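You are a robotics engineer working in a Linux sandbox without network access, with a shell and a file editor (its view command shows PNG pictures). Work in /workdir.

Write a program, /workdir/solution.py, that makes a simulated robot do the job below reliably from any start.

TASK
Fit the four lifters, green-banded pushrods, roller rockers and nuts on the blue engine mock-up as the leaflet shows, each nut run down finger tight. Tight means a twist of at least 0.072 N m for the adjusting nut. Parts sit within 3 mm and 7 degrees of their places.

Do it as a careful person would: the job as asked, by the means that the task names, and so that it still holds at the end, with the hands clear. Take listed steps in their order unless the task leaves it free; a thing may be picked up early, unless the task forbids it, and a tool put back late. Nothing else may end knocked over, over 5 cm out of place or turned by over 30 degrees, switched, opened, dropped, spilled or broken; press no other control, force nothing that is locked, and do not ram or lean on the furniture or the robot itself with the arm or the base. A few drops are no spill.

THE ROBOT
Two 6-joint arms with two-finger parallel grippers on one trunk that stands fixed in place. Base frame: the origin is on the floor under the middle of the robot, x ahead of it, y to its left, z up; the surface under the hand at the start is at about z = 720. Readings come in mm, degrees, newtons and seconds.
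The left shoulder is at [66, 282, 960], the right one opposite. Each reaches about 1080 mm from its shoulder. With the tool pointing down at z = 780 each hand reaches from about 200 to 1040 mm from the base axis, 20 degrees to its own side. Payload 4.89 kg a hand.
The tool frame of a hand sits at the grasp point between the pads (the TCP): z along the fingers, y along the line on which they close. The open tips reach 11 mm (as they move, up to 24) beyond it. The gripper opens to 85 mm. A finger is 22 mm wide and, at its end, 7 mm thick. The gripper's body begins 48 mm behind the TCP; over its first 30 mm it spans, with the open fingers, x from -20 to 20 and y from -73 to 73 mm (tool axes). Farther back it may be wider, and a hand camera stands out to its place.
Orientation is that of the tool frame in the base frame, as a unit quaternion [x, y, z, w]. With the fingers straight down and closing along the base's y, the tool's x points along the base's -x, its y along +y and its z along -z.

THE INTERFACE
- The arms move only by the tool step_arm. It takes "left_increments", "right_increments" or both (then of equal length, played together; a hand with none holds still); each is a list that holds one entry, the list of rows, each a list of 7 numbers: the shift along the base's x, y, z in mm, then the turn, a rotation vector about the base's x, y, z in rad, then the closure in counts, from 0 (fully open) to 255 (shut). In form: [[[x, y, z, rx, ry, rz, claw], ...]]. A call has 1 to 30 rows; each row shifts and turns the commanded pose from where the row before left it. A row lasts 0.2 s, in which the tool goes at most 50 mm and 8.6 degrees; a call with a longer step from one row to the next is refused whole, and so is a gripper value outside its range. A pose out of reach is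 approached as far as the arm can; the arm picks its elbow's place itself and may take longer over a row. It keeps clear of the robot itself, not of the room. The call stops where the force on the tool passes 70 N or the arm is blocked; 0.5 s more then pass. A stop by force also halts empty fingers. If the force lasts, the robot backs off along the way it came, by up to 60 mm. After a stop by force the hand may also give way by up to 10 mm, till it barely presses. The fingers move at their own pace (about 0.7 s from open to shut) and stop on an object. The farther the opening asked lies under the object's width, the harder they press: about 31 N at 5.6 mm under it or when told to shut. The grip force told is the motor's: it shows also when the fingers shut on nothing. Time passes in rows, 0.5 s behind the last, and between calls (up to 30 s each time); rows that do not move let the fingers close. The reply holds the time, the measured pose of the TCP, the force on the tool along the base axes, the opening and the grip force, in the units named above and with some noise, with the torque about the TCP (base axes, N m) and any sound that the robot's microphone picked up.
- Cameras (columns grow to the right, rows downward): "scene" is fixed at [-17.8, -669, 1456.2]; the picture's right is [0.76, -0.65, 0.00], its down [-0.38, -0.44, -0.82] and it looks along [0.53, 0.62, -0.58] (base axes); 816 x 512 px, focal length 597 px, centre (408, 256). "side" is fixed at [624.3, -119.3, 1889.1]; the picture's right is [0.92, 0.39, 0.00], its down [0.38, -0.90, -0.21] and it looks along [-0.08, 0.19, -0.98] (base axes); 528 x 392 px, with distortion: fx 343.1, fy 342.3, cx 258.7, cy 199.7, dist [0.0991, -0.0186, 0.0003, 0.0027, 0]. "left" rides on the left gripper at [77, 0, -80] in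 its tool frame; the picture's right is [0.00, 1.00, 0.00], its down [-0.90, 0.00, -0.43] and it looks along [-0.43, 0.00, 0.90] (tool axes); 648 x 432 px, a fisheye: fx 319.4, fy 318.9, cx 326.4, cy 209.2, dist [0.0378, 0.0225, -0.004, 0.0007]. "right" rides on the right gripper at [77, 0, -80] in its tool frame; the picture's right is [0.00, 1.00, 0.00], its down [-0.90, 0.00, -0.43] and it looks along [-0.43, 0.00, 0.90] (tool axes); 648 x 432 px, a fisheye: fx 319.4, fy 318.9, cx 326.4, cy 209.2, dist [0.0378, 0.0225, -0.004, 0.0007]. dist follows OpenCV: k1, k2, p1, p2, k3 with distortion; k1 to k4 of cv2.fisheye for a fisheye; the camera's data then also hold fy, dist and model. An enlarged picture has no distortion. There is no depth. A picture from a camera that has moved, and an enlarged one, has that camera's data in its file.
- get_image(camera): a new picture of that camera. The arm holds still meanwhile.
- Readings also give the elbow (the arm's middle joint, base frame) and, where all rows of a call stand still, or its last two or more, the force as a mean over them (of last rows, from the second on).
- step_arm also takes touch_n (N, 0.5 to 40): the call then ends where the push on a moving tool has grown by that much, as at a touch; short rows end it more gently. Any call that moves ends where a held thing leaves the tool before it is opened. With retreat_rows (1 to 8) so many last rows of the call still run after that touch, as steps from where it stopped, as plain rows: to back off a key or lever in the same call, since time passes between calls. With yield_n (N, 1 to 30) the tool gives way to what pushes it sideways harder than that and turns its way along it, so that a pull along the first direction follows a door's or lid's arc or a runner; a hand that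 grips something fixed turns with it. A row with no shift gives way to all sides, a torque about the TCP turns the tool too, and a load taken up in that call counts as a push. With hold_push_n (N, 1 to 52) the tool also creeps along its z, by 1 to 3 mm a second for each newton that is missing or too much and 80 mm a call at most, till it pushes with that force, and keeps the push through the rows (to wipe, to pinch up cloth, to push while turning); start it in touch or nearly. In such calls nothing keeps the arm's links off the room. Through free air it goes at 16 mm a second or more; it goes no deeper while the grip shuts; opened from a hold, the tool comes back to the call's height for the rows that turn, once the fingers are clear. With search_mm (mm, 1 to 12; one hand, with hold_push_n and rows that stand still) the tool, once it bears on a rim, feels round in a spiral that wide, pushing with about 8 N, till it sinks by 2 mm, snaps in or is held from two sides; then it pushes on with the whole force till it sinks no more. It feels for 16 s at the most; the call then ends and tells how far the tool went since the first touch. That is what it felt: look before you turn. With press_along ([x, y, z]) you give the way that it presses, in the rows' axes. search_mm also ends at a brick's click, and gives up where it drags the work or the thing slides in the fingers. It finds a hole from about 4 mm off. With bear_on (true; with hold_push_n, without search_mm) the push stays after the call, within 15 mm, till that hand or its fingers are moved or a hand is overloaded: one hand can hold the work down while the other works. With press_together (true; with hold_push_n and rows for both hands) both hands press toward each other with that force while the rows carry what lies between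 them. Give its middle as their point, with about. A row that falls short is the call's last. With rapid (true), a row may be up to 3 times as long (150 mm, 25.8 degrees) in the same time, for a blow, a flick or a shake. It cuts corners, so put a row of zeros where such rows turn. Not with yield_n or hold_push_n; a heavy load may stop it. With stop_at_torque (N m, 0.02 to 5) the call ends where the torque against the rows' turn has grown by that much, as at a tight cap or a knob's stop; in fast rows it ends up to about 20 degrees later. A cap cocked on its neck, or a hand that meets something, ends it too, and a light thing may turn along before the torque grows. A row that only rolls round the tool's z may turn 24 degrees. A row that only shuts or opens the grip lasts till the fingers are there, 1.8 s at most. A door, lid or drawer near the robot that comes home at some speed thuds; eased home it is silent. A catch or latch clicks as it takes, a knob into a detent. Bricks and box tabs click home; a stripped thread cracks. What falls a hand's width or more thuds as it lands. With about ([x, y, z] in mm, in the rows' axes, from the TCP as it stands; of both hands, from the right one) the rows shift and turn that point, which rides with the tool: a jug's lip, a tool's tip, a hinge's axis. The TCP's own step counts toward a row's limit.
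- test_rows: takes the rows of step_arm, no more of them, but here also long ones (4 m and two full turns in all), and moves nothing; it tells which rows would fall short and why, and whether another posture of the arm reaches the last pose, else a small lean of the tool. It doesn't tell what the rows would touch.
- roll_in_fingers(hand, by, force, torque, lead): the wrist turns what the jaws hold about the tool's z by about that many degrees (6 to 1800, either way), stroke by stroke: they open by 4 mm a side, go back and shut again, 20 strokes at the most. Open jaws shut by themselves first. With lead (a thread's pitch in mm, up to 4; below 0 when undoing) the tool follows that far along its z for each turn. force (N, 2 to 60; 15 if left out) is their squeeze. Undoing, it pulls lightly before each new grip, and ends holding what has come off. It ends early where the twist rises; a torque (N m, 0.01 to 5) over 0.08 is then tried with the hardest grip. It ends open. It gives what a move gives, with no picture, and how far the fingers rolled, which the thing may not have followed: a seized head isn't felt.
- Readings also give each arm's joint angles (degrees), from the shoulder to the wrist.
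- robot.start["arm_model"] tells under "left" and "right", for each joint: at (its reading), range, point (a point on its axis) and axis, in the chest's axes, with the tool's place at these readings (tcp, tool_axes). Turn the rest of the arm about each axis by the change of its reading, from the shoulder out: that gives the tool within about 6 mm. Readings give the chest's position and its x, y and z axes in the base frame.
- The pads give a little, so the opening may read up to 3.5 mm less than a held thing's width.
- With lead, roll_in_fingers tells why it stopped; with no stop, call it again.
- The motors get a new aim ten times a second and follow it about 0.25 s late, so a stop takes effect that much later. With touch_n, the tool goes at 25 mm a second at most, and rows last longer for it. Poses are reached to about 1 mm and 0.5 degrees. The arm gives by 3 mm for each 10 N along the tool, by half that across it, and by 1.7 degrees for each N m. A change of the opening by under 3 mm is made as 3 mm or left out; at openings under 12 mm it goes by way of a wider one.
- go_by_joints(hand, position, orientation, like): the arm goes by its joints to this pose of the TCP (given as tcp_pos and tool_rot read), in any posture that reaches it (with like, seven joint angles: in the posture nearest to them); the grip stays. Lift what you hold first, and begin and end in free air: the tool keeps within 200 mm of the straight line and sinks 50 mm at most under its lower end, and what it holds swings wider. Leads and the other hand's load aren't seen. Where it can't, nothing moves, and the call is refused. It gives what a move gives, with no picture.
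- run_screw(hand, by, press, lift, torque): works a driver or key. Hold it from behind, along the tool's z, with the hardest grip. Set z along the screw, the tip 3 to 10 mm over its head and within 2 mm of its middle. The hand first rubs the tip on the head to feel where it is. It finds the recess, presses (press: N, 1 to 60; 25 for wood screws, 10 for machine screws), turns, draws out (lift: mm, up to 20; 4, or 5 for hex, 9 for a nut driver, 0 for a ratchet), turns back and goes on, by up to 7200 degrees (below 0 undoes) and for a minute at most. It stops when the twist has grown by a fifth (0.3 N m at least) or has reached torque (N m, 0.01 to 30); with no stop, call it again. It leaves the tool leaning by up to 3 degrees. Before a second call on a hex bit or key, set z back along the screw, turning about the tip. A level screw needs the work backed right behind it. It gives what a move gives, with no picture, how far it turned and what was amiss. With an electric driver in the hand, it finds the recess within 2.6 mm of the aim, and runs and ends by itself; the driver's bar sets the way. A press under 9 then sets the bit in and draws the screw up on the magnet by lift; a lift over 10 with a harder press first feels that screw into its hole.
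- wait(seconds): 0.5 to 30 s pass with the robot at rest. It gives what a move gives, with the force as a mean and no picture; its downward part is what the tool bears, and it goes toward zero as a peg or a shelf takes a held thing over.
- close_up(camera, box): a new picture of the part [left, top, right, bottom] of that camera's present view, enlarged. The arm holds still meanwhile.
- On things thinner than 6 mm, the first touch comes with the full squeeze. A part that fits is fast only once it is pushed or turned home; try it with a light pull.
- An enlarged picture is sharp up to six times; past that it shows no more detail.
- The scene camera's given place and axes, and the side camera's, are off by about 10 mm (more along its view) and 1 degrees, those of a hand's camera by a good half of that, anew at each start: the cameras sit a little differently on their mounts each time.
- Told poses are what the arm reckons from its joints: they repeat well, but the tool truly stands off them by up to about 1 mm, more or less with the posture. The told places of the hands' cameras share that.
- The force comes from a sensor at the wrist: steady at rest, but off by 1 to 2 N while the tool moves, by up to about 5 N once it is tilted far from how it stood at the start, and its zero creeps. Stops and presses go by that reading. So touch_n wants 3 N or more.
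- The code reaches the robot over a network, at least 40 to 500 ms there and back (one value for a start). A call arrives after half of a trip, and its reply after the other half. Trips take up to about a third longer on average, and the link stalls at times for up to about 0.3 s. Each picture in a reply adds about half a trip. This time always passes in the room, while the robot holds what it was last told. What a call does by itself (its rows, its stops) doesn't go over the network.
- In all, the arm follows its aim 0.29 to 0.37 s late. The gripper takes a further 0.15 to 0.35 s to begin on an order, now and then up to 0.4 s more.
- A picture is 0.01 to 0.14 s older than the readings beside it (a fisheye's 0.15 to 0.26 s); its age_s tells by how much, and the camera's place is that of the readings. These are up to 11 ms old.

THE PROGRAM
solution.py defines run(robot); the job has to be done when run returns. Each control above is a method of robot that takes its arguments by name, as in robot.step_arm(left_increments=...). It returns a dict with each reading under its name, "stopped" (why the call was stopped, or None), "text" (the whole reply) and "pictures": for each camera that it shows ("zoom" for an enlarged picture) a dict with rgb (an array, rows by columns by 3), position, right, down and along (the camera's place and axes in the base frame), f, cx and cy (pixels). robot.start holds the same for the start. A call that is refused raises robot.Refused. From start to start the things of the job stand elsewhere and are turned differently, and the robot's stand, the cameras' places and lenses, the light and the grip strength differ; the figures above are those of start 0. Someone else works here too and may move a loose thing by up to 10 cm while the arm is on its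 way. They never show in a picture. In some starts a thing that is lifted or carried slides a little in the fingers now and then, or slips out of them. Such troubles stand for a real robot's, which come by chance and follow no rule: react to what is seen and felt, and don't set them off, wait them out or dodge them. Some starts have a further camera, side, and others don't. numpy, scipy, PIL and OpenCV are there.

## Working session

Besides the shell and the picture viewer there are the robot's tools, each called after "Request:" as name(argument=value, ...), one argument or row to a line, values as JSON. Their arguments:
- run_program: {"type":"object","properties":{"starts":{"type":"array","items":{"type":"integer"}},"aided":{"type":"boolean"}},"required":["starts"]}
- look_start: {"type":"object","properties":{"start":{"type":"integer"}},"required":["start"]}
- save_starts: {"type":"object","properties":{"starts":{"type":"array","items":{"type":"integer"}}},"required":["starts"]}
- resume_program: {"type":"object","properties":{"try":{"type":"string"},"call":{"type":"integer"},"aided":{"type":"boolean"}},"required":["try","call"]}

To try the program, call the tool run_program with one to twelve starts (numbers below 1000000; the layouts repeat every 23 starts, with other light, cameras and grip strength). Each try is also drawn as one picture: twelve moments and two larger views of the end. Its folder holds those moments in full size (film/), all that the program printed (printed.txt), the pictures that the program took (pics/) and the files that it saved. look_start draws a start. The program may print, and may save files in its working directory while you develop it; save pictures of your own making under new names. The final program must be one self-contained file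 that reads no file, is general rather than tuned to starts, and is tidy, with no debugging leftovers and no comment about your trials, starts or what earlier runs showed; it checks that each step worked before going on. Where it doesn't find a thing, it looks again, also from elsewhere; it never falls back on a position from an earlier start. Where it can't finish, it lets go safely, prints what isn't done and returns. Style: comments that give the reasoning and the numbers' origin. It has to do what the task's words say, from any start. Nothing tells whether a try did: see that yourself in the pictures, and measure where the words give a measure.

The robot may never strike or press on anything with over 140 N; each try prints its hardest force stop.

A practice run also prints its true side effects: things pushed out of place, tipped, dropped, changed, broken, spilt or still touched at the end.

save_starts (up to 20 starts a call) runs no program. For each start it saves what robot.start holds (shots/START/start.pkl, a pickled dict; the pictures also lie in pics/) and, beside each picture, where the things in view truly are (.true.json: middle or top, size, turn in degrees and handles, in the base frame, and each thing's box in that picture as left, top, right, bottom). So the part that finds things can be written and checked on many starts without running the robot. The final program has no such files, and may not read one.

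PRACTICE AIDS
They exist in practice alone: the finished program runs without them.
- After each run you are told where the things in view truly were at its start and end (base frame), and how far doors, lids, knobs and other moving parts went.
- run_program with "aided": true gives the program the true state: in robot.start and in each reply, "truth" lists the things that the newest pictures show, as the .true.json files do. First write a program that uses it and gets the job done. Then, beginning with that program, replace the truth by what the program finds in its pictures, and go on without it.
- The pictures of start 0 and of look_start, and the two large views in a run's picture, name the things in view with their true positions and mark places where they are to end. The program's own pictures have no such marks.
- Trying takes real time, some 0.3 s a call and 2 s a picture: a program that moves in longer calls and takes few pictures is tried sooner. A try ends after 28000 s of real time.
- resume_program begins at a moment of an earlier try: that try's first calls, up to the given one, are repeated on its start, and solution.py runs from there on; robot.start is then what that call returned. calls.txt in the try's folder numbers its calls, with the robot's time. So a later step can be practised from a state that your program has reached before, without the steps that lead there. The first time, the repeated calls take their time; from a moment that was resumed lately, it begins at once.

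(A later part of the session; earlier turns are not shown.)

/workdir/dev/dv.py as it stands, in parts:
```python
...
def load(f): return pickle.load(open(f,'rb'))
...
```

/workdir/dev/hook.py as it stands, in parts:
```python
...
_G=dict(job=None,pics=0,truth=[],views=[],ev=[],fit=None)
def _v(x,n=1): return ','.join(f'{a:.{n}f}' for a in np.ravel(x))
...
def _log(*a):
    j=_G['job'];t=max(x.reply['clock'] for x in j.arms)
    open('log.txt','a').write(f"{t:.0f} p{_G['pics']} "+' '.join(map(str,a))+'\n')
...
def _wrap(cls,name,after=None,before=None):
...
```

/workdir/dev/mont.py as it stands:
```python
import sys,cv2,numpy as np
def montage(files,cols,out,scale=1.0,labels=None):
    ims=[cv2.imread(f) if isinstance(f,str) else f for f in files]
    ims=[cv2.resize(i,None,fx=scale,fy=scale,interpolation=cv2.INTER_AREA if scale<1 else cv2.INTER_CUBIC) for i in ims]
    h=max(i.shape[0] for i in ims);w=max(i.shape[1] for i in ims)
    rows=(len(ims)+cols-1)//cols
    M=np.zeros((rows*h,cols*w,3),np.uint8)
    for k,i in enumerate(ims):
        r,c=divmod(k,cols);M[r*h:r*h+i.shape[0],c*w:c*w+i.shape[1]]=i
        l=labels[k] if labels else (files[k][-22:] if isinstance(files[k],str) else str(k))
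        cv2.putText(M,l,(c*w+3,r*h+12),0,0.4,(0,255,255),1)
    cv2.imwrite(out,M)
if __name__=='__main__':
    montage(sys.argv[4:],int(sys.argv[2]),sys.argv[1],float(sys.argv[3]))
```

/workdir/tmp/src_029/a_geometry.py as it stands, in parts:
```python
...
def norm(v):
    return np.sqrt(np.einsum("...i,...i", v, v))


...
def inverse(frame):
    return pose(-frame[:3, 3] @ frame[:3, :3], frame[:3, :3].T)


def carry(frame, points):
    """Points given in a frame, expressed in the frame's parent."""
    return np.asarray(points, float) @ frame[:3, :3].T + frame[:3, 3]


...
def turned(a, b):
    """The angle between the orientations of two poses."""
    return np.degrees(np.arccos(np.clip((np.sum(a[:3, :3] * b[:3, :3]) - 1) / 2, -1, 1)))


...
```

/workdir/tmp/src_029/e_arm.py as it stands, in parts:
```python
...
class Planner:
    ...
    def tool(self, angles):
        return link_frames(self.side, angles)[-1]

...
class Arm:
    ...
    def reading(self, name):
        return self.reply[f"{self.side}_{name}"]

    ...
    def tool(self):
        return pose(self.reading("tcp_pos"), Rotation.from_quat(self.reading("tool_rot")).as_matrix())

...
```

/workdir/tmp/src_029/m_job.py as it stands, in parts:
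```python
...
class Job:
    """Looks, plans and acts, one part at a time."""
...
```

```bash
cd /workdir && awk '$2>=960 && $2<=1170' runs/029_start60/calls.txt | tr '\n' ';' | sed 's/ s step_arm//g'; echo; ls runs/029_start60/pics | wc -l; grep -h " stop" runs/029_*/log.txt | grep -c . ; grep -h -B1 -A1 "in_hand" runs/029_start60/log.txt | head -40 | cut -c1-200
```

```text
347 960.1;348 967.4;349 972.5;350 972.9 s close_up;351 974.4;352 976.4;353 978.0;354 979.6;355 981.2;356 982.6;357 986.2;358 987.8;359 991.4;360 994.1;361 996.3;362 996.8 s close_up;363 1002.3;364 1002.7 s close_up;365 1005.5;366 1005.9 s close_up;367 1014.2;368 1014.6 s close_up;369 1019.2;370 1019.6 s close_up;371 1022.9;372 1023.2 s close_up;373 1024.0 s close_up;374 1027.5;375 1028.0 s close_up;376 1033.3;377 1033.6 s close_up;378 1037.9;379 1039.5;380 1041.1;381 1042.7;382 1044.4;383 1046.0;384 1047.8;385 1051.2;386 1058.5;387 1064.5;388 1064.9 s close_up;389 1066.4;390 1068.5;391 1070.1;392 1071.7;393 1073.3;394 1074.9;395 1076.5;396 1078.0;397 1080.2;398 1080.5 s close_up;399 1086.6;400 1086.9 s close_up;401 1094.3;402 1095.9;403 1096.2 s close_up;404 1101.6;405 1107.8;406 1110.5;407 1112.5;408 1114.0;409 1115.7;410 1117.2;411 1118.8;412 1120.5;413 1121.9;414 1124.0;415 1124.4 s close_up;416 1130.4;417 1130.8 s close_up;418 1137.9;419 1139.5;420 1139.9 s close_up;421 1144.7;422 1150.9;423 1153.4;424 1155.6;425 1157.2;426 1158.8;427 1160.4;428 1162.0;429 1163.6;430 1165.0;431 1167.3;
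558
138
269 p49 took gap 22.1 sc 0.72 trim 0.2,0.1,0.3 dev 0.0,0.0,-0.1
276 p50 in_hand 0.85 slid -0.3,-0.2,-0.1 0.2 [err -0.4,0.2,-0.8 tilt 0/0]
317 p53 seat lifter 76.0 3 0.0 0.84 1.6,-0.3,0.2,-1.9,-2.7,15.0
--
382 p59 took gap 21.6 sc 0.74 trim -0.1,-0.5,0.7 dev 0.2,-0.0,0.3
400 p60 in_hand 0.65 slid 0.0,-0.2,0.0 0.3 [err 0.8,0.4,-0.9 tilt 0/1]
445 p63 seat lifter 34.0 3 0.0 0.75 0.6,-0.1,0.7,-0.3,-0.5,30.0
--
502 p69 took gap 22.1 sc 0.79 trim -0.3,-0.2,0.3 dev 0.1,0.2,0.1
516 p70 in_hand 0.85 slid 0.0,-0.2,0.0 0.2 [err 0.8,-0.2,-0.2 tilt 0/0]
530 p70  stop l 4 stopped in row 5 (left hand): the force on short 0.7,0.3,23.9 at -63,-34,131 F -1,0,-0
--
623 p79 took gap 22.1 sc 0.74 trim -0.2,-0.2,0.2 dev -0.1,0.1,0.3
645 p80 in_hand 0.74 slid -0.2,-0.3,-0.1 0.5 [err -0.1,0.3,-0.6 tilt 0/1]
660 p80  stop l 4 stopped in row 11 (left hand): the force o short 0.8,-0.7,0.2 at -61,-81,107 F -1,2,-0
--
747 p89 took gap 7.9 sc 0.88 trim -0.4,0.2,-0.3 dev 0.6,-0.5,-1.4
761 p90 in_hand 0.63 slid -0.1,0.5,-0.1 0.0 [err -0.8,-0.3,-0.1 tilt 0/1]
798 p93 seat pushrod 76.0 3 0.0 0.74 -0.6,-0.3,0.9,0.2,0.3,30.0
--
856 p99 took gap 7.9 sc 0.90 trim -0.2,-0.0,-0.2 dev 0.4,0.8,-1.6
870 p100 in_hand 0.71 slid -0.3,-1.0,-0.1 0.3 [err -0.3,0.2,-0.6 tilt 0/0]
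909 p103 seat pushrod 34.0 3 0.0 0.69 0.2,-0.0,0.5,-0.6,0.0,45.0
--
960 p109 took gap 7.9 sc 0.94 trim -0.1,-0.2,-0.1 dev 0.1,0.3,-1.3
972 p110 in_hand 0.73 slid -0.6,-0.6,-0.3 0.2 [err -0.2,-0.3,-0.7 tilt 0/0]
1006 p113 seat pushrod -34.0 3 0.0 0.76 0.6,0.2,1.2,-0.6,-0.7,15.0
--
1051 p119 took gap 7.9 sc 0.91 trim 0.1,-0.3,-0.0 dev 0.4,0.0,-1.5
1064 p120 in_hand 0.74 slid -0.3,-0.4,-0.1 0.4 [err -0.5,-0.8,-0.3 tilt 1/0]
1108 p123 in_hand 0.76 slid -0.0,0.0,0.1 0.0 [err -0.1,0.2,-0.5 tilt 1/0]
1151 p126 in_hand 0.78 slid -0.1,0.0,-0.1 0.1 [err -0.0,-0.0,-0.4 tilt 1/0]
1167 p126 TROUBLE the pushrod did not go down into its place
--
1347 p163 took gap 7.9 sc 0.85 trim 0.1,-0.1,-0.0 dev 0.2,0.0,-1.5
1364 p164 in_hand 0.73 slid -0.2,-0.1,-0.1 0.0 [err -1.0,0.3,-0.2 tilt 0/0]
1376 p164  stop r 4 stopped in row 4 (right hand): the force o short 0.2,-1.8,2.9 at -59,-75,262 F -1,-0,2
--
1455 p173 took gap 25.9 sc 0.79 trim 0.4,0.2,0.2 dev -0.2,0.7,-0.1
1468 p174 in_hand 0.79 slid -0.8,-0.7,-0.4 0.4 [err -0.0,-0.4,-0.3 tilt 0/0]
```

```bash
cd /workdir && cat dev/res.py; cat dev/mk.sh; cat dev/dv.py | head -80; free -m
```

```text
"""python dev/res.py run tag pics [extra.py] [max] -> solution.py that restores the job's state from a snapshot"""
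import sys;exec(open('dev/dv.py').read())
import base64
R=Run(sys.argv[1]);e=R.at(sys.argv[2],int(sys.argv[3]))
st=dict(E=e['E'].tolist(),things=[(k,f.tolist(),float(s),y) for k,f,s,y in e['things']],arms=[(a[0].tolist(),a[1].tolist()) for a in e['arms']])
n=[l for l in open(R.dir+'/calls.txt') if 'close_up' in l][e['pics']-1];print('resume at',n)
s=''.join(open(f).read() for f in sorted(glob.glob('src/*.py')))+open('dev/hook.py').read()+f'''
_MAX={sys.argv[5] if len(sys.argv)>5 else 4}
_ST={st!r}
def _restore(j):
    K={{k.name:k for k in(LIFTER,GREEN_ROD,RED_ROD,ROCKER,NUT,STAND,PEG_BOARD,PUMP_TRAY)}}
    j.robot.start=dict(j.robot.start,pictures={{n:j.robot.get_image(camera=n)['pictures'][n] for n in('left','right')}})
    j.scene=Scene(np.array(_ST['E']));j.is_stale=False
    j.scene.things=[Thing(K[k],np.array(f),s,y) for k,f,s,y in _ST['things']]
    for t in j.scene.fitted(NUT): t.is_tight=t.frame[2,3]<1002
    for a,(E,M) in zip(j.arms,_ST['arms']): a.engine,a.mount,a.closure=np.array(E),np.array(M),max(0,round(3*(85-a.gap)))
Job.find_engine=_restore
'''
if len(sys.argv)>4 and sys.argv[4]!='-': s+=open(sys.argv[4]).read()
open('solution.py','w').write(s);exec(compile(s,'s','exec'),{})
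#!/bin/bash
cd /workdir; (cat src/*.py dev/hook.py; echo "_MAX=${1:-6}") > solution.py; python -c "exec(open('solution.py').read())" && python -m pyflakes solution.py 2>/dev/null | head
import glob,pickle,sys,time,os,json
sys.path.insert(0,'/workdir/dev')
for _f in sorted(glob.glob('/workdir/src/*.py')): exec(compile(open(_f).read(),_f,'exec'))
from mont import montage
np.set_printoptions(precision=2,suppress=True,linewidth=170)
def load(f): return pickle.load(open(f,'rb'))
M0=pose((-6.21,0.52,11.98),spin(np.radians([-0.03,-0.98,0.1])))
def canvas(v,k=1,g=.7):
    return cv2.resize((255*(v.rgb[:,:,::-1]/255.)**g).astype(np.uint8),None,fx=k,fy=k,interpolation=cv2.INTER_CUBIC)
def line(im,v,a,b,col,k=1):
    P=np.linspace(a,b,30);P=P[(P-v.eye)@v.frame[:3,2]>30]
    if len(P)>1: cv2.polylines(im,[np.int32(np.clip((v.project(P)+.5)*k-.5,-9000,9000)*16)],False,col,1,cv2.LINE_AA,4)
def draw(im,v,solids,k=1,col=(0,255,0)):
    for s in solids:
        c=s.corners()
        E=[(i,(i+1)%16) for i in range(16)]+[(16+i,16+(i+1)%16) for i in range(16)]+[(i,i+16) for i in range(0,16,4)] if s.is_round else [(i,i^b) for i in range(8) for b in(1,2,4) if i<i^b]
        for i,j in E: line(im,v,c[i],c[j],col,k)
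    return im
def ray(v,u,w):
    if v.model=='fisheye':
        K=np.array([[v.focal[0],0,v.centre[0]],[0,v.focal[1],v.centre[1]],[0,0,1]])
        d=unit(np.r_[cv2.fisheye.undistortPoints(np.array([[[u,w]]],float),K,np.array(v.dist))[0,0],1])
    else: d=v.sights([u,w])
    return v.eye,v.frame[:3,:3]@d
def tri(rays):
    A=sum(np.eye(3)-np.outer(d,d) for o,d in rays); b=sum((np.eye(3)-np.outer(d,d))@o for o,d in rays)
    P=np.linalg.solve(A,b); return P,np.array([np.linalg.norm(np.cross(P-o,d)) for o,d in rays])
def plane(v,F,axes,ra,rb,c,res=.5,step=20,g=.7):
    a=np.arange(ra[0],ra[1],res);b=np.arange(rb[0],rb[1],res)
    P=np.zeros((len(b),len(a),3));P[...,axes[0]]=a[None];P[...,axes[1]]=b[:,None];P[...,3-sum(axes)]=c
    im=cv2.remap(canvas(v,1,g),v.project(carry(F,P)).astype(np.float32),None,cv2.INTER_CUBIC)
    if step:
        o=im.copy()
        for t in np.arange(np.ceil(ra[0]/step)*step,ra[1],step): u=int(round((t-ra[0])/res));cv2.line(o,(u,0),(u,9999),(0,255,0));cv2.putText(im,'%g'%t,(u-8,24),0,.35,(0,255,255));cv2.putText(o,'%g'%t,(u-8,24),0,.35,(0,255,255))
        for t in np.arange(np.ceil(rb[0]/step)*step,rb[1],step): u=int(round((t-rb[0])/res));cv2.line(o,(0,u),(9999,u),(0,255,0));cv2.putText(im,'%g'%t,(0,u),0,.35,(0,255,255));cv2.putText(o,'%g'%t,(0,u),0,.35,(0,255,255))
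        im=cv2.addWeighted(im,.75,o,.25,0)
    return im
def mkview(d):
    v=View.__new__(View);v.__dict__.update(d);v.fingers=[Solid(**f) for f in d['fingers']];v.cache={};return v
def data(n):
    f=sorted(glob.glob(f'runs/*_start{n}/data.pkl'))[0];D=load(f)
    D['views']=[(t,s,mkview(v),p) for t,s,v,p in D['views']]
    if os.path.exists(f'tmp/cal{n}.pkl'): D.update(load(f'tmp/cal{n}.pkl'))
    for t,s,v,p in D['views']: v.frame=v.told@D['mounts'][s]
    return D
def sel(D,tags=('survey','engine'),side=None): return [v for t,s,v,p in D['views'] if t in tags and side in(None,s)]
DBG=[];NS=[1,2,3,4,5,6,7,8,9,10,12,13,15,17,18,20]
def overlay(im,v,shape,F,k=1,blockers=()):
    off,ac,d,m,sh=shape.compare(v,F[None],blockers)
    for p,dd in zip(v.project(F[:3,3]+off[0][sh[0]]),d[0][sh[0]]):
        cv2.circle(im,tuple(np.int32(((p+.5)*k-.5)*16)),16,(0,255,0) if dd<.6 else (0,0,255),-1,cv2.LINE_AA,4)
    return im
def six(F): return np.r_[F[:3,3],np.degrees(Rotation.from_matrix(F[:3,:3]).as_rotvec())]
def bundle(make,p,groups,tols=(1.2,.8,.6,.5,.4,.4),stiff=.3):
    """groups: [views, frame, blockers-fn]; refines parameters p (dict) and the frames."""
    keys=list(p)
    for tol in tols:
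        S=make(p);dS=[make(p|{k:p[k]+.01}) for k in keys]
        dP=np.stack([(s.points-S.points)/.01 for s in dS],-1);dR=np.concatenate([(s.radii-S.radii)/.01 for s in dS],-1)
        A=np.eye(len(keys))*stiff*len(groups);b=np.zeros(len(keys));back=[];sc=[]
        for g in groups:
            V,F,B=g;L=[];J=[];W=[];M=[]
            for v in V:
                off,ac,d,m,sh=[a[0] for a in S.compare(v,F[None],B(F))]
                L.append(np.c_[ac,np.cross(off,ac)][sh]);J.append((np.einsum('ni,nik->nk',ac@F[:3,:3],dP)+dR)[sh]);W.append(np.exp(-(d[sh]/tol)**2/2));M.append(m[sh])
            L,J,W,M=map(np.concatenate,(L,J,W,M));sc.append(W.mean())
            H=np.linalg.inv(L.T@(L*W[:,None])+np.eye(6)*1e-2);C=L.T@(J*W[:,None]);r=L.T@(W*M)
            A+=J.T@(J*W[:,None])-C.T@H@C;b+=J.T@(W*M)-C.T@H@r;back.append((H,C,r))
        x=np.linalg.solve(A,b);p={k:p[k]+dx for k,dx in zip(keys,x)}
        for g,(H,C,r) in zip(groups,back):
            s=H@(r-C@x);g[1]=pose(g[1][:3,3]+s[:3],spin(s[3:])@g[1][:3,:3])
        print(tol,np.mean(sc).round(3),end=' ')
    print({k:round(float(v),2) for k,v in p.items()});return p

View.scale=lambda self,p:self.focal[0]/max((p-self.eye)@self.frame[:3,2],1.)
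def sdata(n):
    fs=sorted(glob.glob(f'runs/*_start{n}/survey.pkl'))
    if not fs:
        D=data(n);D['E']=D['T'];return D
    D=load(fs[-1]);D['views']=[(t,s,mkview(v),p) for t,s,v,p in D['views']];return D
               total        used        free      shared  buff/cache   available
Mem:            3984         408        3462          13         349        3575
Swap:              0           0           0
```

```bash
cd /workdir && cat > tmp/x60.py <<'EOF'
def _f2(r,arm,poses,**k):
    if poses and _G['job'].holding: _log('  f',arm.side[0],len(poses),k,'tool',_v(arm.tool[:3,3]),'aim-tool',_v((poses[-1]-arm.tool)[:3,3]),'F',_v(arm.reading('ft_force')),'T',_v(arm.reading('ft_torque'),2),'J',_v(arm.angles,1))
_wrap(Arm,'follow',_f2)
_ih=Job.in_hand
def _ih2(j,m,h,d):
    if d: raise KeyboardInterrupt
    r=_ih(j,m,h,d)
    _log('frames',[ _v((f@inverse(r))[:3,3]) for f in m.put.frames])
    return r
Job.in_hand=_ih2
_ins=Job.insert
def _ins2(j,m,h):
    _ins(j,m,h); raise KeyboardInterrupt
Job.insert=_ins2
EOF
python -W ignore dev/res.py 029_start60 seat 113 tmp/x60.py 1
```

```text
resume at 366 1005.9 s close_up
```

Request:
resume_program(
  try="029_start60",
  call=366,
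  aided=true,
)

```text
start 60: the program ran to its end; ended at 1083 s after 32 calls; force stops 0; side effects: none; picture: runs/030_start60/film.png
truly, at the start (base frame, mm): solid lifter middle [468.0, 237.0, 745.0], turned -152.0 degrees; green-banded pushrod middle [612.0, 374.0, 809.0], turned -90.0 degrees; roller rocker middle [725.0, -275.0, 739.0], turned -129.0 degrees; solid lifter middle [444.0, 122.0, 745.0], turned -55.0 degrees; green-banded pushrod middle [612.0, 278.0, 809.0], turned -90.0 degrees; roller rocker middle [755.0, -106.0, 739.0], turned -103.0 degrees; solid lifter middle [547.0, 417.0, 745.0], turned 27.0 degrees; green-banded pushrod middle [677.0, 374.0, 809.0], turned -90.0 degrees; roller rocker middle [490.0, -297.0, 739.0], turned 73.0 degrees; solid lifter middle [534.0, 238.0, 745.0], turned -143.0 degrees; green-banded pushrod middle [677.0, 326.0, 809.0], turned -90.0 degrees; roller rocker middle [717.0, -222.0, 741.0], turned -2.0 degrees; adjusting nut middle [673.0, -87.0, 728.0], turned 95.0 degrees; adjusting nut middle [428.0, -172.0, 728.0], turned 176.0 degrees; adjusting nut middle [449.0, -17.0, 728.0], turned -76.0 degrees; adjusting nut middle [412.0, -290.0, 728.0], turned 175.0 degrees
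truly, at the end (base frame, mm): solid lifter middle [515.0, 36.0, 791.0], turned -61.0 degrees; green-banded pushrod middle [531.0, 36.0, 894.0], turned -91.0 degrees; roller rocker middle [725.0, -275.0, 739.0], turned -129.0 degrees; solid lifter middle [515.0, 146.0, 791.0], turned -71.0 degrees; green-banded pushrod middle [531.0, 104.0, 894.0], turned -120.0 degrees; roller rocker middle [755.0, -106.0, 739.0], turned -103.0 degrees; solid lifter middle [515.0, 104.0, 791.0], turned 132.0 degrees; green-banded pushrod middle [530.0, 146.0, 894.0], turned -106.0 degrees; roller rocker middle [490.0, -297.0, 739.0], turned 73.0 degrees; solid lifter middle [515.0, -6.0, 791.0], turned -38.0 degrees; green-banded pushrod middle [530.0, -6.0, 894.0], turned -105.0 degrees; roller rocker middle [717.0, -222.0, 741.0], turned -2.0 degrees; adjusting nut middle [673.0, -87.0, 728.0], turned 95.0 degrees; adjusting nut middle [428.0, -172.0, 728.0], turned 176.0 degrees; adjusting nut middle [449.0, -17.0, 728.0], turned -76.0 degrees; adjusting nut middle [412.0, -290.0, 728.0], turned 175.0 degrees
[0, 0, 4, 4] 0
```

```bash
cd /workdir && cut -c1-230 runs/030_start60/log.txt
```

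```text
1023 p3 measure pushrod True 3 0.90 109,257,89 [err -0.2,0.0,-0.9 tilt 2/2]
1023 p4 choose left pushrod st -76.0 cost 6.5 w 8 gaps 21 21 grip -4,0,88,0,165,0 lean 13>5 6cpu
1047 p6   f l 12 {'touch_n': 15} tool 676.3,325.9,940.9 aim-tool -0.7,0.3,-1.1 F -0.5,0.5,-0.2 T -0.03,-0.09,-0.03 J -2.8,17.5,105.3,136.2,92.2,11.9
1047 p6 took gap 7.9 sc 0.90 trim 0.0,-0.4,-0.1 dev 0.3,0.1,-1.5
1060 p6   f l 55 {} tool 510.9,-6.9,1005.2 aim-tool -0.5,0.3,-0.5 F -0.5,0.4,0.1 T -0.04,-0.06,0.01 J 34.3,14.1,99.3,126.1,98.5,33.1
1060 p7 in_hand 0.73 slid -0.4,-0.1,-0.2 0.0 [err -0.6,0.3,-0.3 tilt 0/0]
1060 p7 frames ['538.4,-6.6,979.4', '510.8,-6.6,981.1', '510.8,-6.6,1003.1']
1062 p7   f l 1 {'touch_n': 8} tool 510.9,-6.8,1004.1 aim-tool -0.1,0.2,-1.0 F -0.4,0.7,0.3 T -0.09,-0.04,-0.01 J 34.3,14.1,99.4,126.2,98.5,33.1
1064 p7   f l 5 {} tool 510.9,-6.8,989.6 aim-tool -0.1,0.2,-0.5 F -0.5,0.4,0.0 T -0.03,-0.07,0.02 J 34.3,14.9,100.7,128.3,98.5,33.1
1066 p7   f l 3 {} tool 510.9,-6.8,989.6 aim-tool -0.2,0.3,-0.8 F -0.6,0.3,0.0 T -0.03,-0.07,0.01 J 34.3,14.9,100.7,128.3,98.5,33.1
1067 p7   f l 3 {} tool 510.9,-6.8,989.6 aim-tool -0.3,0.5,-1.2 F -0.7,0.4,-0.1 T -0.04,-0.10,0.01 J 34.3,14.9,100.7,128.3,98.5,33.1
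1069 p7   f l 3 {} tool 511.0,-6.7,988.5 aim-tool -0.6,0.5,-0.4 F -0.5,0.1,-0.4 T 0.01,-0.09,0.01 J 34.3,15.0,100.8,128.5,98.5,33.1
1070 p7   f l 3 {} tool 511.0,-6.7,989.6 aim-tool -0.7,0.6,-1.1 F -0.5,0.1,-0.4 T 0.01,-0.08,0.01 J 34.3,15.0,100.7,128.4,98.5,33.1
1072 p7   f l 3 {} tool 511.0,-6.7,989.5 aim-tool -0.9,0.7,-1.3 F -0.2,-0.1,-0.2 T 0.04,-0.05,0.03 J 34.3,15.0,100.7,128.4,98.5,33.1
1074 p7  stop l 4 stopped in row 4 (left hand): the force on short 0.8,-1.0,3.0 at -56,-77,263 F -0,0,1
1074 p7   f l 4 {'touch_n': 4} tool 510.9,-7.0,982.1 aim-tool -0.8,1.0,-3.0 F -0.1,0.2,0.8 T -0.01,-0.07,0.00 J 34.4,15.4,101.4,129.5,98.5,33.1
1078 p7   f l 13 {} tool 537.9,-6.4,980.9 aim-tool 0.8,-0.6,-0.1 F -0.2,0.4,-0.5 T -0.06,-0.04,-0.01 J 30.7,19.9,92.1,117.0,92.7,30.3
1079 p7   f l 1 {} tool 537.9,-6.4,981.0 aim-tool 0.8,-0.6,-0.2 F -0.4,0.6,0.0 T -0.08,-0.06,-0.01 J 30.7,19.9,92.1,117.0,92.7,30.3
```

```bash
cd /workdir && cat > tmp/v1.py <<'EOF'
exec(open('dev/dv.py').read())
for d in sorted(glob.glob('runs/029_*')):
    D=load(d+'/ev.pkl');out=[]
    for e in D['ev']:
        if e['tag'] in('in_hand',):
            tool=D['views'][e['pics']-1]['fingers'][0]
            i=int(np.argmin([norm((a[2]-tool)[:3,3]) for a in e['arms']]));a=e['arms'][i][2]
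            if norm((a-tool)[:3,3])<30: out.append(f"{e['pics']}{'lr'[i]}:"+','.join('%.1f'%x for x in (a-tool)[:3,3])+'/%.1f'%turned(a,tool))
    print(d[-2:],' '.join(out))
EOF
python -W ignore tmp/v1.py
```

```text
55 86l:-0.2,0.5,0.7/0.2 96l:-1.1,-0.0,-0.7/0.5 112r:0.7,0.5,-0.0/0.3 150r:-0.5,-0.2,-0.8/0.5 160l:0.1,-0.0,-1.5/0.2 170l:-1.0,-1.8,-1.9/0.3 180l:-0.8,-3.5,-3.3/0.3 190l:-0.6,-4.4,-3.8/0.2 218r:-0.6,0.1,0.0/0.3 240l:-0.7,-0.3,-0.7/0.5 331r:0.2,-0.2,-0.8/0.5 341r:-0.1,1.1,4.0/0.2 354r:0.1,-0.1,-0.4/0.1 367r:-0.1,-0.2,3.5/1.0 386r:0.5,-0.3,-0.0/0.5
56 78l:0.7,-0.3,-0.1/0.2 88l:-0.9,-0.2,-0.5/0.6 98l:0.3,0.5,-0.2/0.6 126r:0.7,0.1,-0.4/0.1 136r:-0.6,-1.7,-0.3/0.2 146l:-0.2,-0.9,-1.0/0.5 156r:0.9,0.0,-1.2/0.2 166r:-0.0,0.5,-0.6/0.4 176r:-0.2,0.0,-1.4/0.5 186r:-1.8,1.5,-0.3/0.2 202r:0.0,-1.3,-0.3/0.4 224r:0.1,0.7,-0.7/0.3 234l:-1.6,1.3,-1.2/0.7 247r:0.5,0.0,-0.8/0.2 260r:-1.3,0.3,-1.6/0.5 273r:0.6,-0.2,-1.3/0.2
57 50r:-0.6,0.4,-2.0/0.1 60l:0.6,-0.2,0.4/0.4 70l:1.5,-0.1,0.1/0.3 86r:-1.1,-0.5,-2.1/0.5 96l:-0.1,-0.1,-1.3/0.4 106l:1.3,-0.3,-2.1/0.2 116l:-0.0,-1.0,-2.0/0.4 126l:-0.3,-0.9,-2.8/0.3 136r:-0.3,-1.8,-1.5/0.5 146r:-0.6,-0.8,1.8/0.4 201l:0.7,-0.8,-1.4/0.5 221l:-0.6,2.4,-0.6/0.2 231r:0.1,-1.0,-0.4/0.4 250r:-0.7,-0.4,0.1/0.6 303r:1.1,-0.3,-1.8/0.4 322r:0.8,-0.3,-0.2/0.4
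59 49l:2.2,0.8,-2.7/0.0 59r:0.1,-0.7,-0.8/0.2 69r:1.7,-1.1,-1.1/0.2 97r:0.8,0.8,-1.0/0.7 107r:3.9,0.1,2.0/1.2 121r:1.4,-0.8,-1.0/0.3 131r:0.9,-0.4,-1.6/0.2 141r:0.5,-0.5,-2.7/0.2 151r:0.6,-0.7,-2.3/0.1 161r:-0.9,0.5,1.3/0.4 254r:-0.9,0.4,0.6/0.4 264r:0.6,0.0,-0.0/0.1 277r:0.7,-0.2,0.5/0.3 290r:0.2,0.2,-1.0/0.2 309r:0.0,-1.3,-0.0/0.3
60 50l:-0.0,0.3,-0.8/0.1 60l:-0.5,-0.2,-1.5/0.4 70l:-0.7,-0.6,-2.0/0.5 80l:-0.4,1.2,-0.4/0.5 90l:0.9,-0.7,-2.0/0.3 100l:1.3,0.0,-3.2/0.2 110l:0.4,1.0,-5.1/0.6 120l:0.6,1.5,-6.5/0.6 164r:-0.2,1.6,0.1/0.2 174r:-0.3,-0.1,0.5/0.3 196r:-0.9,-0.4,-0.8/0.4 218l:-0.9,2.7,-6.0/0.5 231r:0.3,0.2,-3.5/0.4 250r:1.2,-0.4,-0.7/0.3 269r:2.2,-0.1,-0.5/0.3
61 206l:2.1,-0.5,-0.9/0.2 216r:-0.4,-0.8,-1.2/0.4 226l:1.9,-0.5,2.3/0.4 236l:-0.7,0.6,-1.1/0.6 250r:-1.1,-1.0,-0.9/0.5 260r:1.4,-1.3,-1.2/0.1 270r:0.1,0.4,-1.2/0.3 280r:-1.0,-0.3,-1.0/0.4 381r:-0.0,0.7,-1.4/0.4 391r:-1.2,1.1,0.0/0.4 404r:0.7,0.1,-0.4/0.2 423r:-1.0,-0.2,-0.4/0.2 436r:-0.5,-0.8,-0.6/0.4
62 50l:-1.4,0.4,-0.3/0.4 60r:-0.5,-0.4,-0.7/0.3 70l:-2.1,0.1,0.3/0.0 80r:-1.8,-1.3,0.3/0.5 90r:-1.4,-1.5,-2.1/0.2 100r:-2.1,-0.9,-2.1/0.3 110l:-0.2,-1.5,-1.6/0.4 120l:-1.1,-2.2,-2.9/0.2 142r:-1.8,-1.1,-2.8/0.2 170r:-0.5,-0.6,-1.0/0.6 186r:0.5,-0.5,0.8/0.4 196r:-1.6,-0.0,-0.2/0.2 209r:0.7,0.9,-0.7/0.5 222l:0.4,-2.2,-3.2/0.1 235r:0.2,-0.4,-0.8/0.2
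64 50r:0.0,0.6,0.8/0.3 60l:-0.6,0.0,-0.3/0.4 70l:-1.4,0.1,0.2/0.5 80r:0.1,0.5,-0.7/0.4 98l:-1.4,0.6,-0.9/0.2 112l:0.6,0.3,-1.9/0.3 122l:0.5,0.5,-3.2/0.3 132l:1.1,-1.2,-3.9/0.2 142r:-0.6,0.3,4.3/0.6 152r:-1.5,0.8,3.4/0.4 174l:0.8,-1.6,-0.4/0.2 190l:-0.3,0.1,-0.7/0.0 200r:-0.6,1.0,-0.5/0.3 213r:-2.2,0.8,-3.4/0.4 226r:0.4,0.4,-0.4/0.4 239r:0.1,0.1,-0.6/0.2
```

```bash
cd /workdir && grep -E "stock|TROUBLE|measure rocker" runs/029_start61/log.txt | cut -c1-210; echo; grep -E "stock|TROUBLE" runs/029_start5[5679]/log.txt | cut -d: -f2- | cut -c1-200
```

```text
162 p43 stock 20 pus69 peg48(22,-263,10) pum81 pus83 red75 pus74 red67 pus62 pus56 roc83 roc78 roc77 nut82 nut81 lif72 nut69 lif69 nut67 lif66 lif66
258 p71 stock 21 pus69 peg52 pum79 pus77 pus72 red71 pus64 red63 pus59 roc83 roc77 roc51 roc43(-55,530,24) nut83 nut80 lif70 nut70 lif68 lif68 lif68 nut63
312 p75 TROUBLE a rocker is no longer where it was seen
413 p106 stock 20 pus72 peg48(22,-263,10) pum81 pus86 red84 pus77 red70 pus64 pus57 roc82 roc77 roc76 nut84 nut82 lif72 lif70 nut70 nut70 lif68 lif65
510 p134 stock 21 pus72 peg46(22,-263,10) pum79 pus78 red71 pus68 red67 pus60 pus60 roc79 roc76 roc68 roc45(-55,528,25) nut80 nut80 lif73 lif70 nut70 lif68 nut68 lif61
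591 p140 TROUBLE the right hand stopped in a narrow place: stopped in row 7 (right hand): the held thing left the tool; the commanded pose is now the measured one
682 p171 stock 20 pus69 peg51 pum79 pus83 pus74 red72 red68 pus60 pus57 roc83 roc77 roc76 nut80 nut78 lif72 lif70 nut69 lif69 lif68 nut67
784 p199 stock 20 pus66 peg52 pum79 pus80 red75 pus72 pus71 red69 pus64 roc83 roc78 roc71 nut81 nut80 lif72 lif72 lif69 nut68 lif66 nut60
1754 p286 measure rocker True 3 0.89 138,-217,35 [err -0.1,-0.2,-0.8 tilt 7/7]
1862 p298 measure rocker True 3 0.87 -38,-377,14 [err 0.7,0.1,0.1 tilt 91/90]
1876 p301 TROUBLE a rocker is no longer where it was seen
1964 p332 stock 21 pus67 peg48(22,-263,10) pum79 red73 red66 roc80 roc67 roc57 nut83 nut75 nut71 nut60
2005 p335 measure rocker True 3 0.91 -159,-280,14 [err 0.1,-0.6,0.6 tilt 91/90]
2098 p341 measure rocker True 3 0.88 -54,-372,19 [err 0.8,-0.1,-0.3 tilt 45/45]
2198 p353 measure rocker True 3 0.88 -109,-447,14 [err -0.3,-0.4,-0.0 tilt 91/90]
2283 p359 measure rocker True 3 0.88 -52,-371,19 [err 1.0,0.3,-0.3 tilt 45/45]
2389 p371 measure rocker True 3 0.92 204,-342,14 [err 1.1,0.0,0.1 tilt 90/90]
2455 p377 measure rocker True 3 0.84 -89,-384,20 [err 0.4,-0.4,-0.1 tilt 46/45]

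171 p43 stock 21 pus63 peg52 pum61 pus91 red88 pus86 pus85 pus84 red83 roc75 roc74 roc66 roc54 nut82 lif78 nut77 lif77 nut75 lif74 lif69 nut69
248 p48 TROUBLE a rocker is no longer where it was seen
343 p79 stock 21 pus60 peg50(-16,-254,10) pum53 pus90 red87 pus87 pus84 pus84 red84 roc75 roc67 roc66 roc59 nut82 nut77 lif76 lif76 lif75 nut73 lif68 nut67
2582 p253 TROUBLE the fingers shut to 0.0 mm, which is not on the rocker
2688 p284 stock 21 pus57 peg52 pum53 red88 red88 roc82 nut80 nut74 nut68 nut65
171 p43 stock 20 pus78 peg56 pum72 pus88 red86 red84 pus79 pus78 pus78 roc80 roc71 roc38(177,-175,30) nut85 nut80 lif79 nut77 nut77 lif75 lif63 lif62
271 p71 stock 21 pus77 peg58 pum76 pus86 red84 red82 pus81 pus79 pus79 roc80 roc76 roc75 roc72 nut84 nut80 nut78 lif77 lif75 nut74 lif66 lif61
159 p43 stock 21 pus74 peg50 pum75 red89 pus86 pus84 red82 pus80 pus77 roc82 roc81 roc67 roc67 lif76 nut74 lif72 lif67 nut67 nut65 nut62 lif59
1429 p153 TROUBLE a rocker is no longer where it was seen
1509 p184 stock 21 pus76 peg49(14,-240,10) pum62 red88 red86 roc74 roc65 nut69 nut68 nut62 nut59
2797 p259 TROUBLE no nut is where one was seen
2868 p290 stock 21 pus75 peg52 pum63 red84 red84 nut67 nut63
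188 p42 stock 21 pus61 peg54 pum77 red86 pus84 pus81 pus77 red75 pus72 roc84 roc72 roc64 roc42(58,-165,20) nut85 nut82 nut79 nut78 lif73 lif71 lif68 lif65
1888 p179 TROUBLE no rocker is where one was seen
1983 p210 stock 21 pus67 peg57 pum72 red84 red76 roc70 nut82 nut81 nut78 nut75
1983 p210 TROUBLE the left camera can't get near the rocker
2101 p241 stock 21 pus63 peg60 pum74 red83 red75 roc69 nut83 nut80 nut78 nut78
```

```bash
cd /workdir && cat > tmp/v2.py <<'EOF'
exec(open('dev/dv.py').read())
for d in sorted(glob.glob('runs/02[689]_*')):
    if not os.path.exists(d+'/ev.pkl'): continue
    try: D=load(d+'/ev.pkl')
    except Exception: continue
    st=[e for e in D['ev'] if e['tag']=='stock']
    if not st: continue
    n=int(d.split('start')[1])%23
    fs=glob.glob(f'shots/{n}/pics/*.true.json')+glob.glob(f'shots/{n}/*.true.json')
    T=[]
    for f in fs:
        j=json.load(open(f)); j=j if isinstance(j,list) else j.get('things',j)
        T+=j
    seen=[];out=[]
    for e in D['ev']:
        for t in e['truth']:
            c=np.array(t.get('centre',[0,0,0]))
            if not any(u['name']==t['name'] and norm(np.array(u.get('centre',[0,0,0]))-c)<8 for u in T+seen):
                seen.append(t);q=carry(inverse(e['E']),c)
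                if not(abs(q[1])<90 and -70<q[0]<20 and q[2]>60): out.append(f"p{e['pics']} {e['tag'][:4]} {t['name'].split()[-1]} {q.round().astype(int)}")
    print(d[5:],len(T),'; '.join(out))
EOF
python -W ignore tmp/v2.py | sed 's/  */ /g'
```

```text
026_start26 64 p82 meas lifter [ 69 -369 26]; p216 meas rocker [-118 -366 20]; p216 meas rocker [ -61 -418 19]; p232 meas rocker [-126 -365 20]; p281 meas rocker [-118 -358 22]; p377 seat nut [ 4 -167 9]; p414 meas nut [-120 -370 9]
026_start28 64 p160 meas rocker [ -62 -271 34]; p176 meas rocker [ 186 -353 20]; p218 meas nut [ 171 -358 9]
026_start30 64 p122 seat pushrod [ -53 -375 18]; p122 seat nut [ -65 -363 9]; p159 meas lifter [204 354 26]; p293 meas rocker [ 171 -354 14]; p334 meas rocker [ -65 -276 32]; p340 in_h rocker [ 23 -34 292]; p352 meas rocker [ 171 -361 20]; p425 stoc nut [ 250 -251 9]; p460 meas nut [ 169 -360 9]
026_start32 64 p74 meas lifter [ 150 -350 26]; p90 meas lifter [-100 375 26]; p146 meas rocker [-121 -370 20]; p162 meas rocker [-94 372 18]; p168 meas rocker [-85 384 18]; p222 meas rocker [-85 372 18]; p349 seat rocker [-133 -373 19]; p386 meas rocker [ -72 -248 32]; p582 meas rocker [ -76 -255 32]; p806 seat rocker [ -15 -237 -700]
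026_start36 64 p93 meas pushrod [ 168 -361 5]; p213 seat pushrod [ 168 -373 5]
026_start43 64 p82 meas lifter [-120 -358 26]; p148 meas rocker [-110 -376 20]; p164 meas rocker [ 140 -331 20]; p180 meas rocker [ 165 -358 14]; p186 meas rocker [ 124 -358 20]; p228 meas nut [ 140 -348 9]
028_start63 64 p154 meas rocker [ 141 -376 20]; p170 meas rocker [ 152 -380 20]; p199 meas nut [ 149 -370 9]
029_start55 64 p108 meas lifter [-70 372 26]; p136 meas pushrod [211 359 5]; p214 meas rocker [-74 376 20]; p230 meas rocker [201 372 18]; p236 meas rocker [ 84 368 20]; p256 seat rocker [ 202 -191 14]; p315 meas rocker [-61 385 14]; p321 meas rocker [ -66 -261 26]; p327 meas rocker [ -72 -267 32]; p382 meas nut [ -63 -255 21]
029_start56 64 p110 meas lifter [-71 380 12]; p122 meas lifter [ -69 -254 38]; p198 meas rocker [ -72 -365 20]; p214 meas rocker [ -65 -365 14]; p220 meas rocker [ -55 -246 32]
029_start57 64 p82 meas lifter [ -46 -270 38]; p197 meas rocker [206 357 20]; p217 meas rocker [ 103 -355 20]; p246 meas nut [ 99 -361 9]
029_start59 64 p93 meas pushrod [-70 377 5]; p250 meas rocker [-61 377 20]; p305 meas nut [ -54 -265 21]
029_start60 64 p246 meas nut [ 170 -360 9]
029_start61 64 p301 trou rocker [-109 -447 14]; p341 meas rocker [ -54 -372 20]; p377 meas rocker [ -89 -384 20]; p419 meas nut [ -66 -381 9]
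029_start62 64 p154 meas rocker [ 163 -359 14]; p160 meas rocker [ 171 -369 14]; p166 meas rocker [ -46 -250 32]
029_start64 64 p164 meas rocker [183 344 14]; p170 meas rocker [170 334 20]
```

```bash
cd /workdir && ps -o etime,time,rss -p 1959; cat tmp/u14.py; cat dev/ed.py; cat src/a_geometry.py
```

```text
    ELAPSED     TIME   RSS
      13:19 00:13:05 111028
__name__='x';exec(open('tmp/u11.py').read())
POSES={'rb':(ROCKER,turn(Y,205)),'rs':(ROCKER,turn(X,90)),'rS':(ROCKER,turn(X,-90)),'rt':(ROCKER,turn(Y,-33)),'rn':(ROCKER,turn(Y,45)),'lu':(LIFTER,turn(Y,180)),'ll':(LIFTER,turn(Y,90)),'nu':(NUT,turn(Y,180)),'ns':(NUT,np.eye(4)),'nl':(NUT,turn(Y,90)),'pl':(GREEN_ROD,turn(Y,90))}
def trial(seed,key,at=None):
    rng=np.random.default_rng(seed);n=seed%23;K,Rm=POSES[key];j=tjob(n);sc=j.scene;t=sc.loose(K)[0]
    for k in STEPS[:STEPS.index(K)+1]:
        for x,y in zip([x for x in sc.loose(k) if x is not t],STATIONS): x.station=y;sc.revise(x,k.run)
    room=Room(sc.solids([t]))
    while 1:
        p=at or (rng.uniform(-150,240),rng.uniform(-400,400));F=sc.engine@shift(*p)@turn(Z,rng.uniform(0,360))@Rm
        h=-carry(F,skin(K).points)[:,2].min()+720;ok=[z for z in (0,8,10,30) if room.clearance(skin(K),shift(z=h+z+.6)@F)>0 and room.distances(carry(shift(z=h+z)@F,K.middle[None])*[1,1,0]+[0,0,720+z-1]).min()<0]
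        if ok: t.frame=shift(z=h+ok[0])@F;break
    o=f'{seed} {key} {carry(inverse(sc.engine),t.middle).round().astype(int).tolist()} ';j.examine=lambda *a:0;t0=time.time()
    for r in range(6):
        a,_=j.easiest([t])
        for k in range(4):
            m=j.plan(a,t)
            if not m: o+='-';break
            if m.station is not None: return o+f'D{m.cost:.0f} {time.time()-t0:.0f}s'
            o+='P' if m.grip.slack>9 else 'R'
            F=m.put.frames[0]
            if m.thing is not t: o+='!'
            elif K is ROCKER and m.grip.slack<9 and abs(F[2,1])<.5 and F[2,2]>-.3:
                pitch=np.degrees(np.arctan2(-F[2,0],F[2,2]));o+=f'({pitch:.0f})';q=45 if pitch>0 else -33
                F=F@turn(Y,q-pitch);F[2,3]+=m.put.frames[0][2,3]-carry(m.put.frames[0],skin(K).points)[:,2].min()*0-F[2,3]+carry(m.put.frames[0],skin(K).points)[:,2].min()-carry(F,skin(K).points)[:,2].min()
            m.thing.frame=F;a,_=j.easiest([t])
        if len(o)>45: break
    return o+f' XXX {time.time()-t0:.0f}s'
if sys.argv[1]=='k':
    for seed in range(int(sys.argv[2]),int(sys.argv[3])):
        keys=sys.argv[4:] or list(POSES);print(trial(seed,keys[seed%len(keys)]),flush=True)
def sub(f,*pairs):
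    f='/workdir/src/'+f+'.py';s=open(f).read()
    for a,b in zip(pairs[::2],pairs[1::2]):
        assert s.count(a)==1,(f,a,s.count(a));s=s.replace(a,b)
    open(f,'w').write(s)
def cut(f,a,b,new):
    f='/workdir/src/'+f+'.py';s=open(f).read();i=s.index(a);j=s.index(b,i) if b else len(s);open(f,'w').write(s[:i]+new+s[j:])
"""Assemble the valve train of the blue engine mock-up.

The leaflet's order is kept: four lifters into the bores (cup up), four green-banded pushrods
into the lifters and guide forks, four rockers onto the studs (roller on the valve), and four
nuts (hex up), run down finger tight.

The hand cameras are calibrated on the bench and locate the engine. Each part is found in a
survey, measured from close by, and gripped in a way that a clearance model allows both where it
lies and where it goes. A part without such a grip is first set down better. Every step is
checked by feel or in a picture, and is done again where it failed.

Units are mm, degrees and newtons. A pose is a 4 x 4 matrix; sizes come from measuring the
things in calibrated pictures unless a comment says otherwise.
"""
import contextlib
import functools
import itertools
from collections import namedtuple

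import cv2
import numpy as np
from scipy import ndimage
from scipy.optimize import least_squares
from scipy.spatial.transform import Rotation

X, Y, Z = np.eye(3)
BENCH_Z = 720.0


class Trouble(Exception):
    """A step did not go as planned; the caller decides how to go on."""


# ---------------------------------------------------------------------------------- geometry

def norm(v):
    return np.sqrt(np.einsum("...i,...i", v, v))


def unit(v):
    v = np.asarray(v, float)
    return v / np.maximum(norm(v), 1e-12)[..., None]


def pose(position=(0, 0, 0), axes=np.eye(3)):
    result = np.eye(4)
    result[:3, :3], result[:3, 3] = axes, position
    return result


def shift(x=0.0, y=0.0, z=0.0):
    return pose((x, y, z))


def spin(rotation_vector):
    return cv2.Rodrigues(np.asarray(rotation_vector, float))[0]


def turn(axis, degrees):
    return pose(axes=spin(np.radians(degrees) * axis))


def inverse(frame):
    return pose(-frame[:3, 3] @ frame[:3, :3], frame[:3, :3].T)


def carry(frame, points):
    """Points given in a frame, expressed in the frame's parent."""
    return np.asarray(points, float) @ frame[:3, :3].T + frame[:3, 3]


def angle(a, b):
    return np.degrees(np.arccos(np.clip(unit(a) @ unit(b), -1, 1)))


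def turned(a, b):
    """The angle between the orientations of two poses."""
    return np.degrees(np.arccos(np.clip((np.sum(a[:3, :3] * b[:3, :3]) - 1) / 2, -1, 1)))


def swing(a, b):
    """The rotation vector that turns one pose's axes into another's."""
    return Rotation.from_matrix(b[:3, :3] @ a[:3, :3].T).as_rotvec()


def heading(frame):
    return np.degrees(np.arctan2(frame[1, 0], frame[0, 0]))


def aimed(position, z_axis, x_hint):
    """A pose with the given z axis, and its x axis as near to the hint as that allows."""
    z = unit(z_axis)
    y = unit(np.cross(z, x_hint))
    return pose(position, np.column_stack([np.cross(y, z), y, z]))


def ring(radius, z=0.0, count=24):
    a = np.arange(count) * 2 * np.pi / count
    return np.column_stack([radius * np.cos(a), radius * np.sin(a), np.full(count, float(z))])


def lattice(*axes):
    return np.stack(np.meshgrid(*axes, indexing="ij"), -1).reshape(-1, len(axes)).astype(float)


class Solid:
    """A box, or a cylinder along its z axis, that blocks the way and the view."""

    def __init__(self, frame, half, is_round=False):
        self.frame, self.half, self.is_round = frame, np.asarray(half, float), is_round

    def moved(self, frame):
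        return Solid(frame @ self.frame, self.half, self.is_round)

    def grown(self, by):
        return Solid(self.frame, np.maximum(self.half + by, 0.1), self.is_round)

    def local(self, points):
        return (points - self.frame[:3, 3]) @ self.frame[:3, :3]

    def surface(self, spacing):
        """Points all over the surface, about that far apart."""
        steps = [np.linspace(-1, 1, int(np.ceil(2 * half / spacing)) + 1) for half in self.half]
        points = lattice(*steps)
        points = points[np.abs(points).max(1) == 1]
        if self.is_round:
            points[:, :2] = unit(points[:, :2]) * np.abs(points[:, :2]).max(1, keepdims=True)
        return carry(self.frame, points * self.half)

    def hides(self, eye, points):
        """Whether the lines of sight from the eye to the points cross the solid."""
        start, half = self.local(eye)[:, None], self.half[:, None]
        step = self.frame[:3, :3].T @ (points - eye).T + 1e-9
        a, b = (-half - start) / step, (half - start) / step
        enter, leave = np.minimum(a, b).max(0), np.maximum(a, b).min(0)
        if self.is_round:
            square = step[0] ** 2 + step[1] ** 2
            middle = -(step[0] * start[0] + step[1] * start[1]) / square
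            reach = middle ** 2 - (start[0] ** 2 + start[1] ** 2 - half[0] ** 2) / square
            reach = np.sign(reach) * np.sqrt(np.abs(reach))
            enter, leave = np.maximum(enter, middle - reach), np.minimum(leave, middle + reach)
        return (enter < leave) & (enter < 1) & (leave > 0)

    def corners(self):
        x, y, z = self.half
        if self.is_round:
            return carry(self.frame, np.vstack([ring(x, -z, 16), ring(x, z, 16)]))
        return carry(self.frame, lattice([-x, x], [-y, y], [-z, z]))


def box(xs, ys, zs):
    spans = np.array([xs, ys, zs], float)
    return Solid(pose(spans.mean(1)), np.ptp(spans, axis=1) / 2)


def post(x, y, radius, zs):
    return Solid(shift(x, y, np.mean(zs)), (radius, radius, np.ptp(zs) / 2), True)


def placed(frame, solids):
    return [solid.moved(frame) for solid in solids]


def hidden(eye, points, solids):
    """Which points the solids hide from an eye. Only sights that pass near a solid are traced."""
    result = np.zeros(len(points), bool)
    if len(points) and len(solids):
        places = np.array([solid.frame[:3, 3] for solid in solids]) - eye
        tangents = norm(places) ** 2 - norm(np.array([solid.half for solid in solids])) ** 2
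        near = (places @ unit(points - eye).T) ** 2 > tangents[:, None]
        for i in np.flatnonzero(near.any(1)):
            traced = np.flatnonzero(near[i] & ~result)
            result[traced] = solids[i].hides(eye, points[traced])
    return result
```

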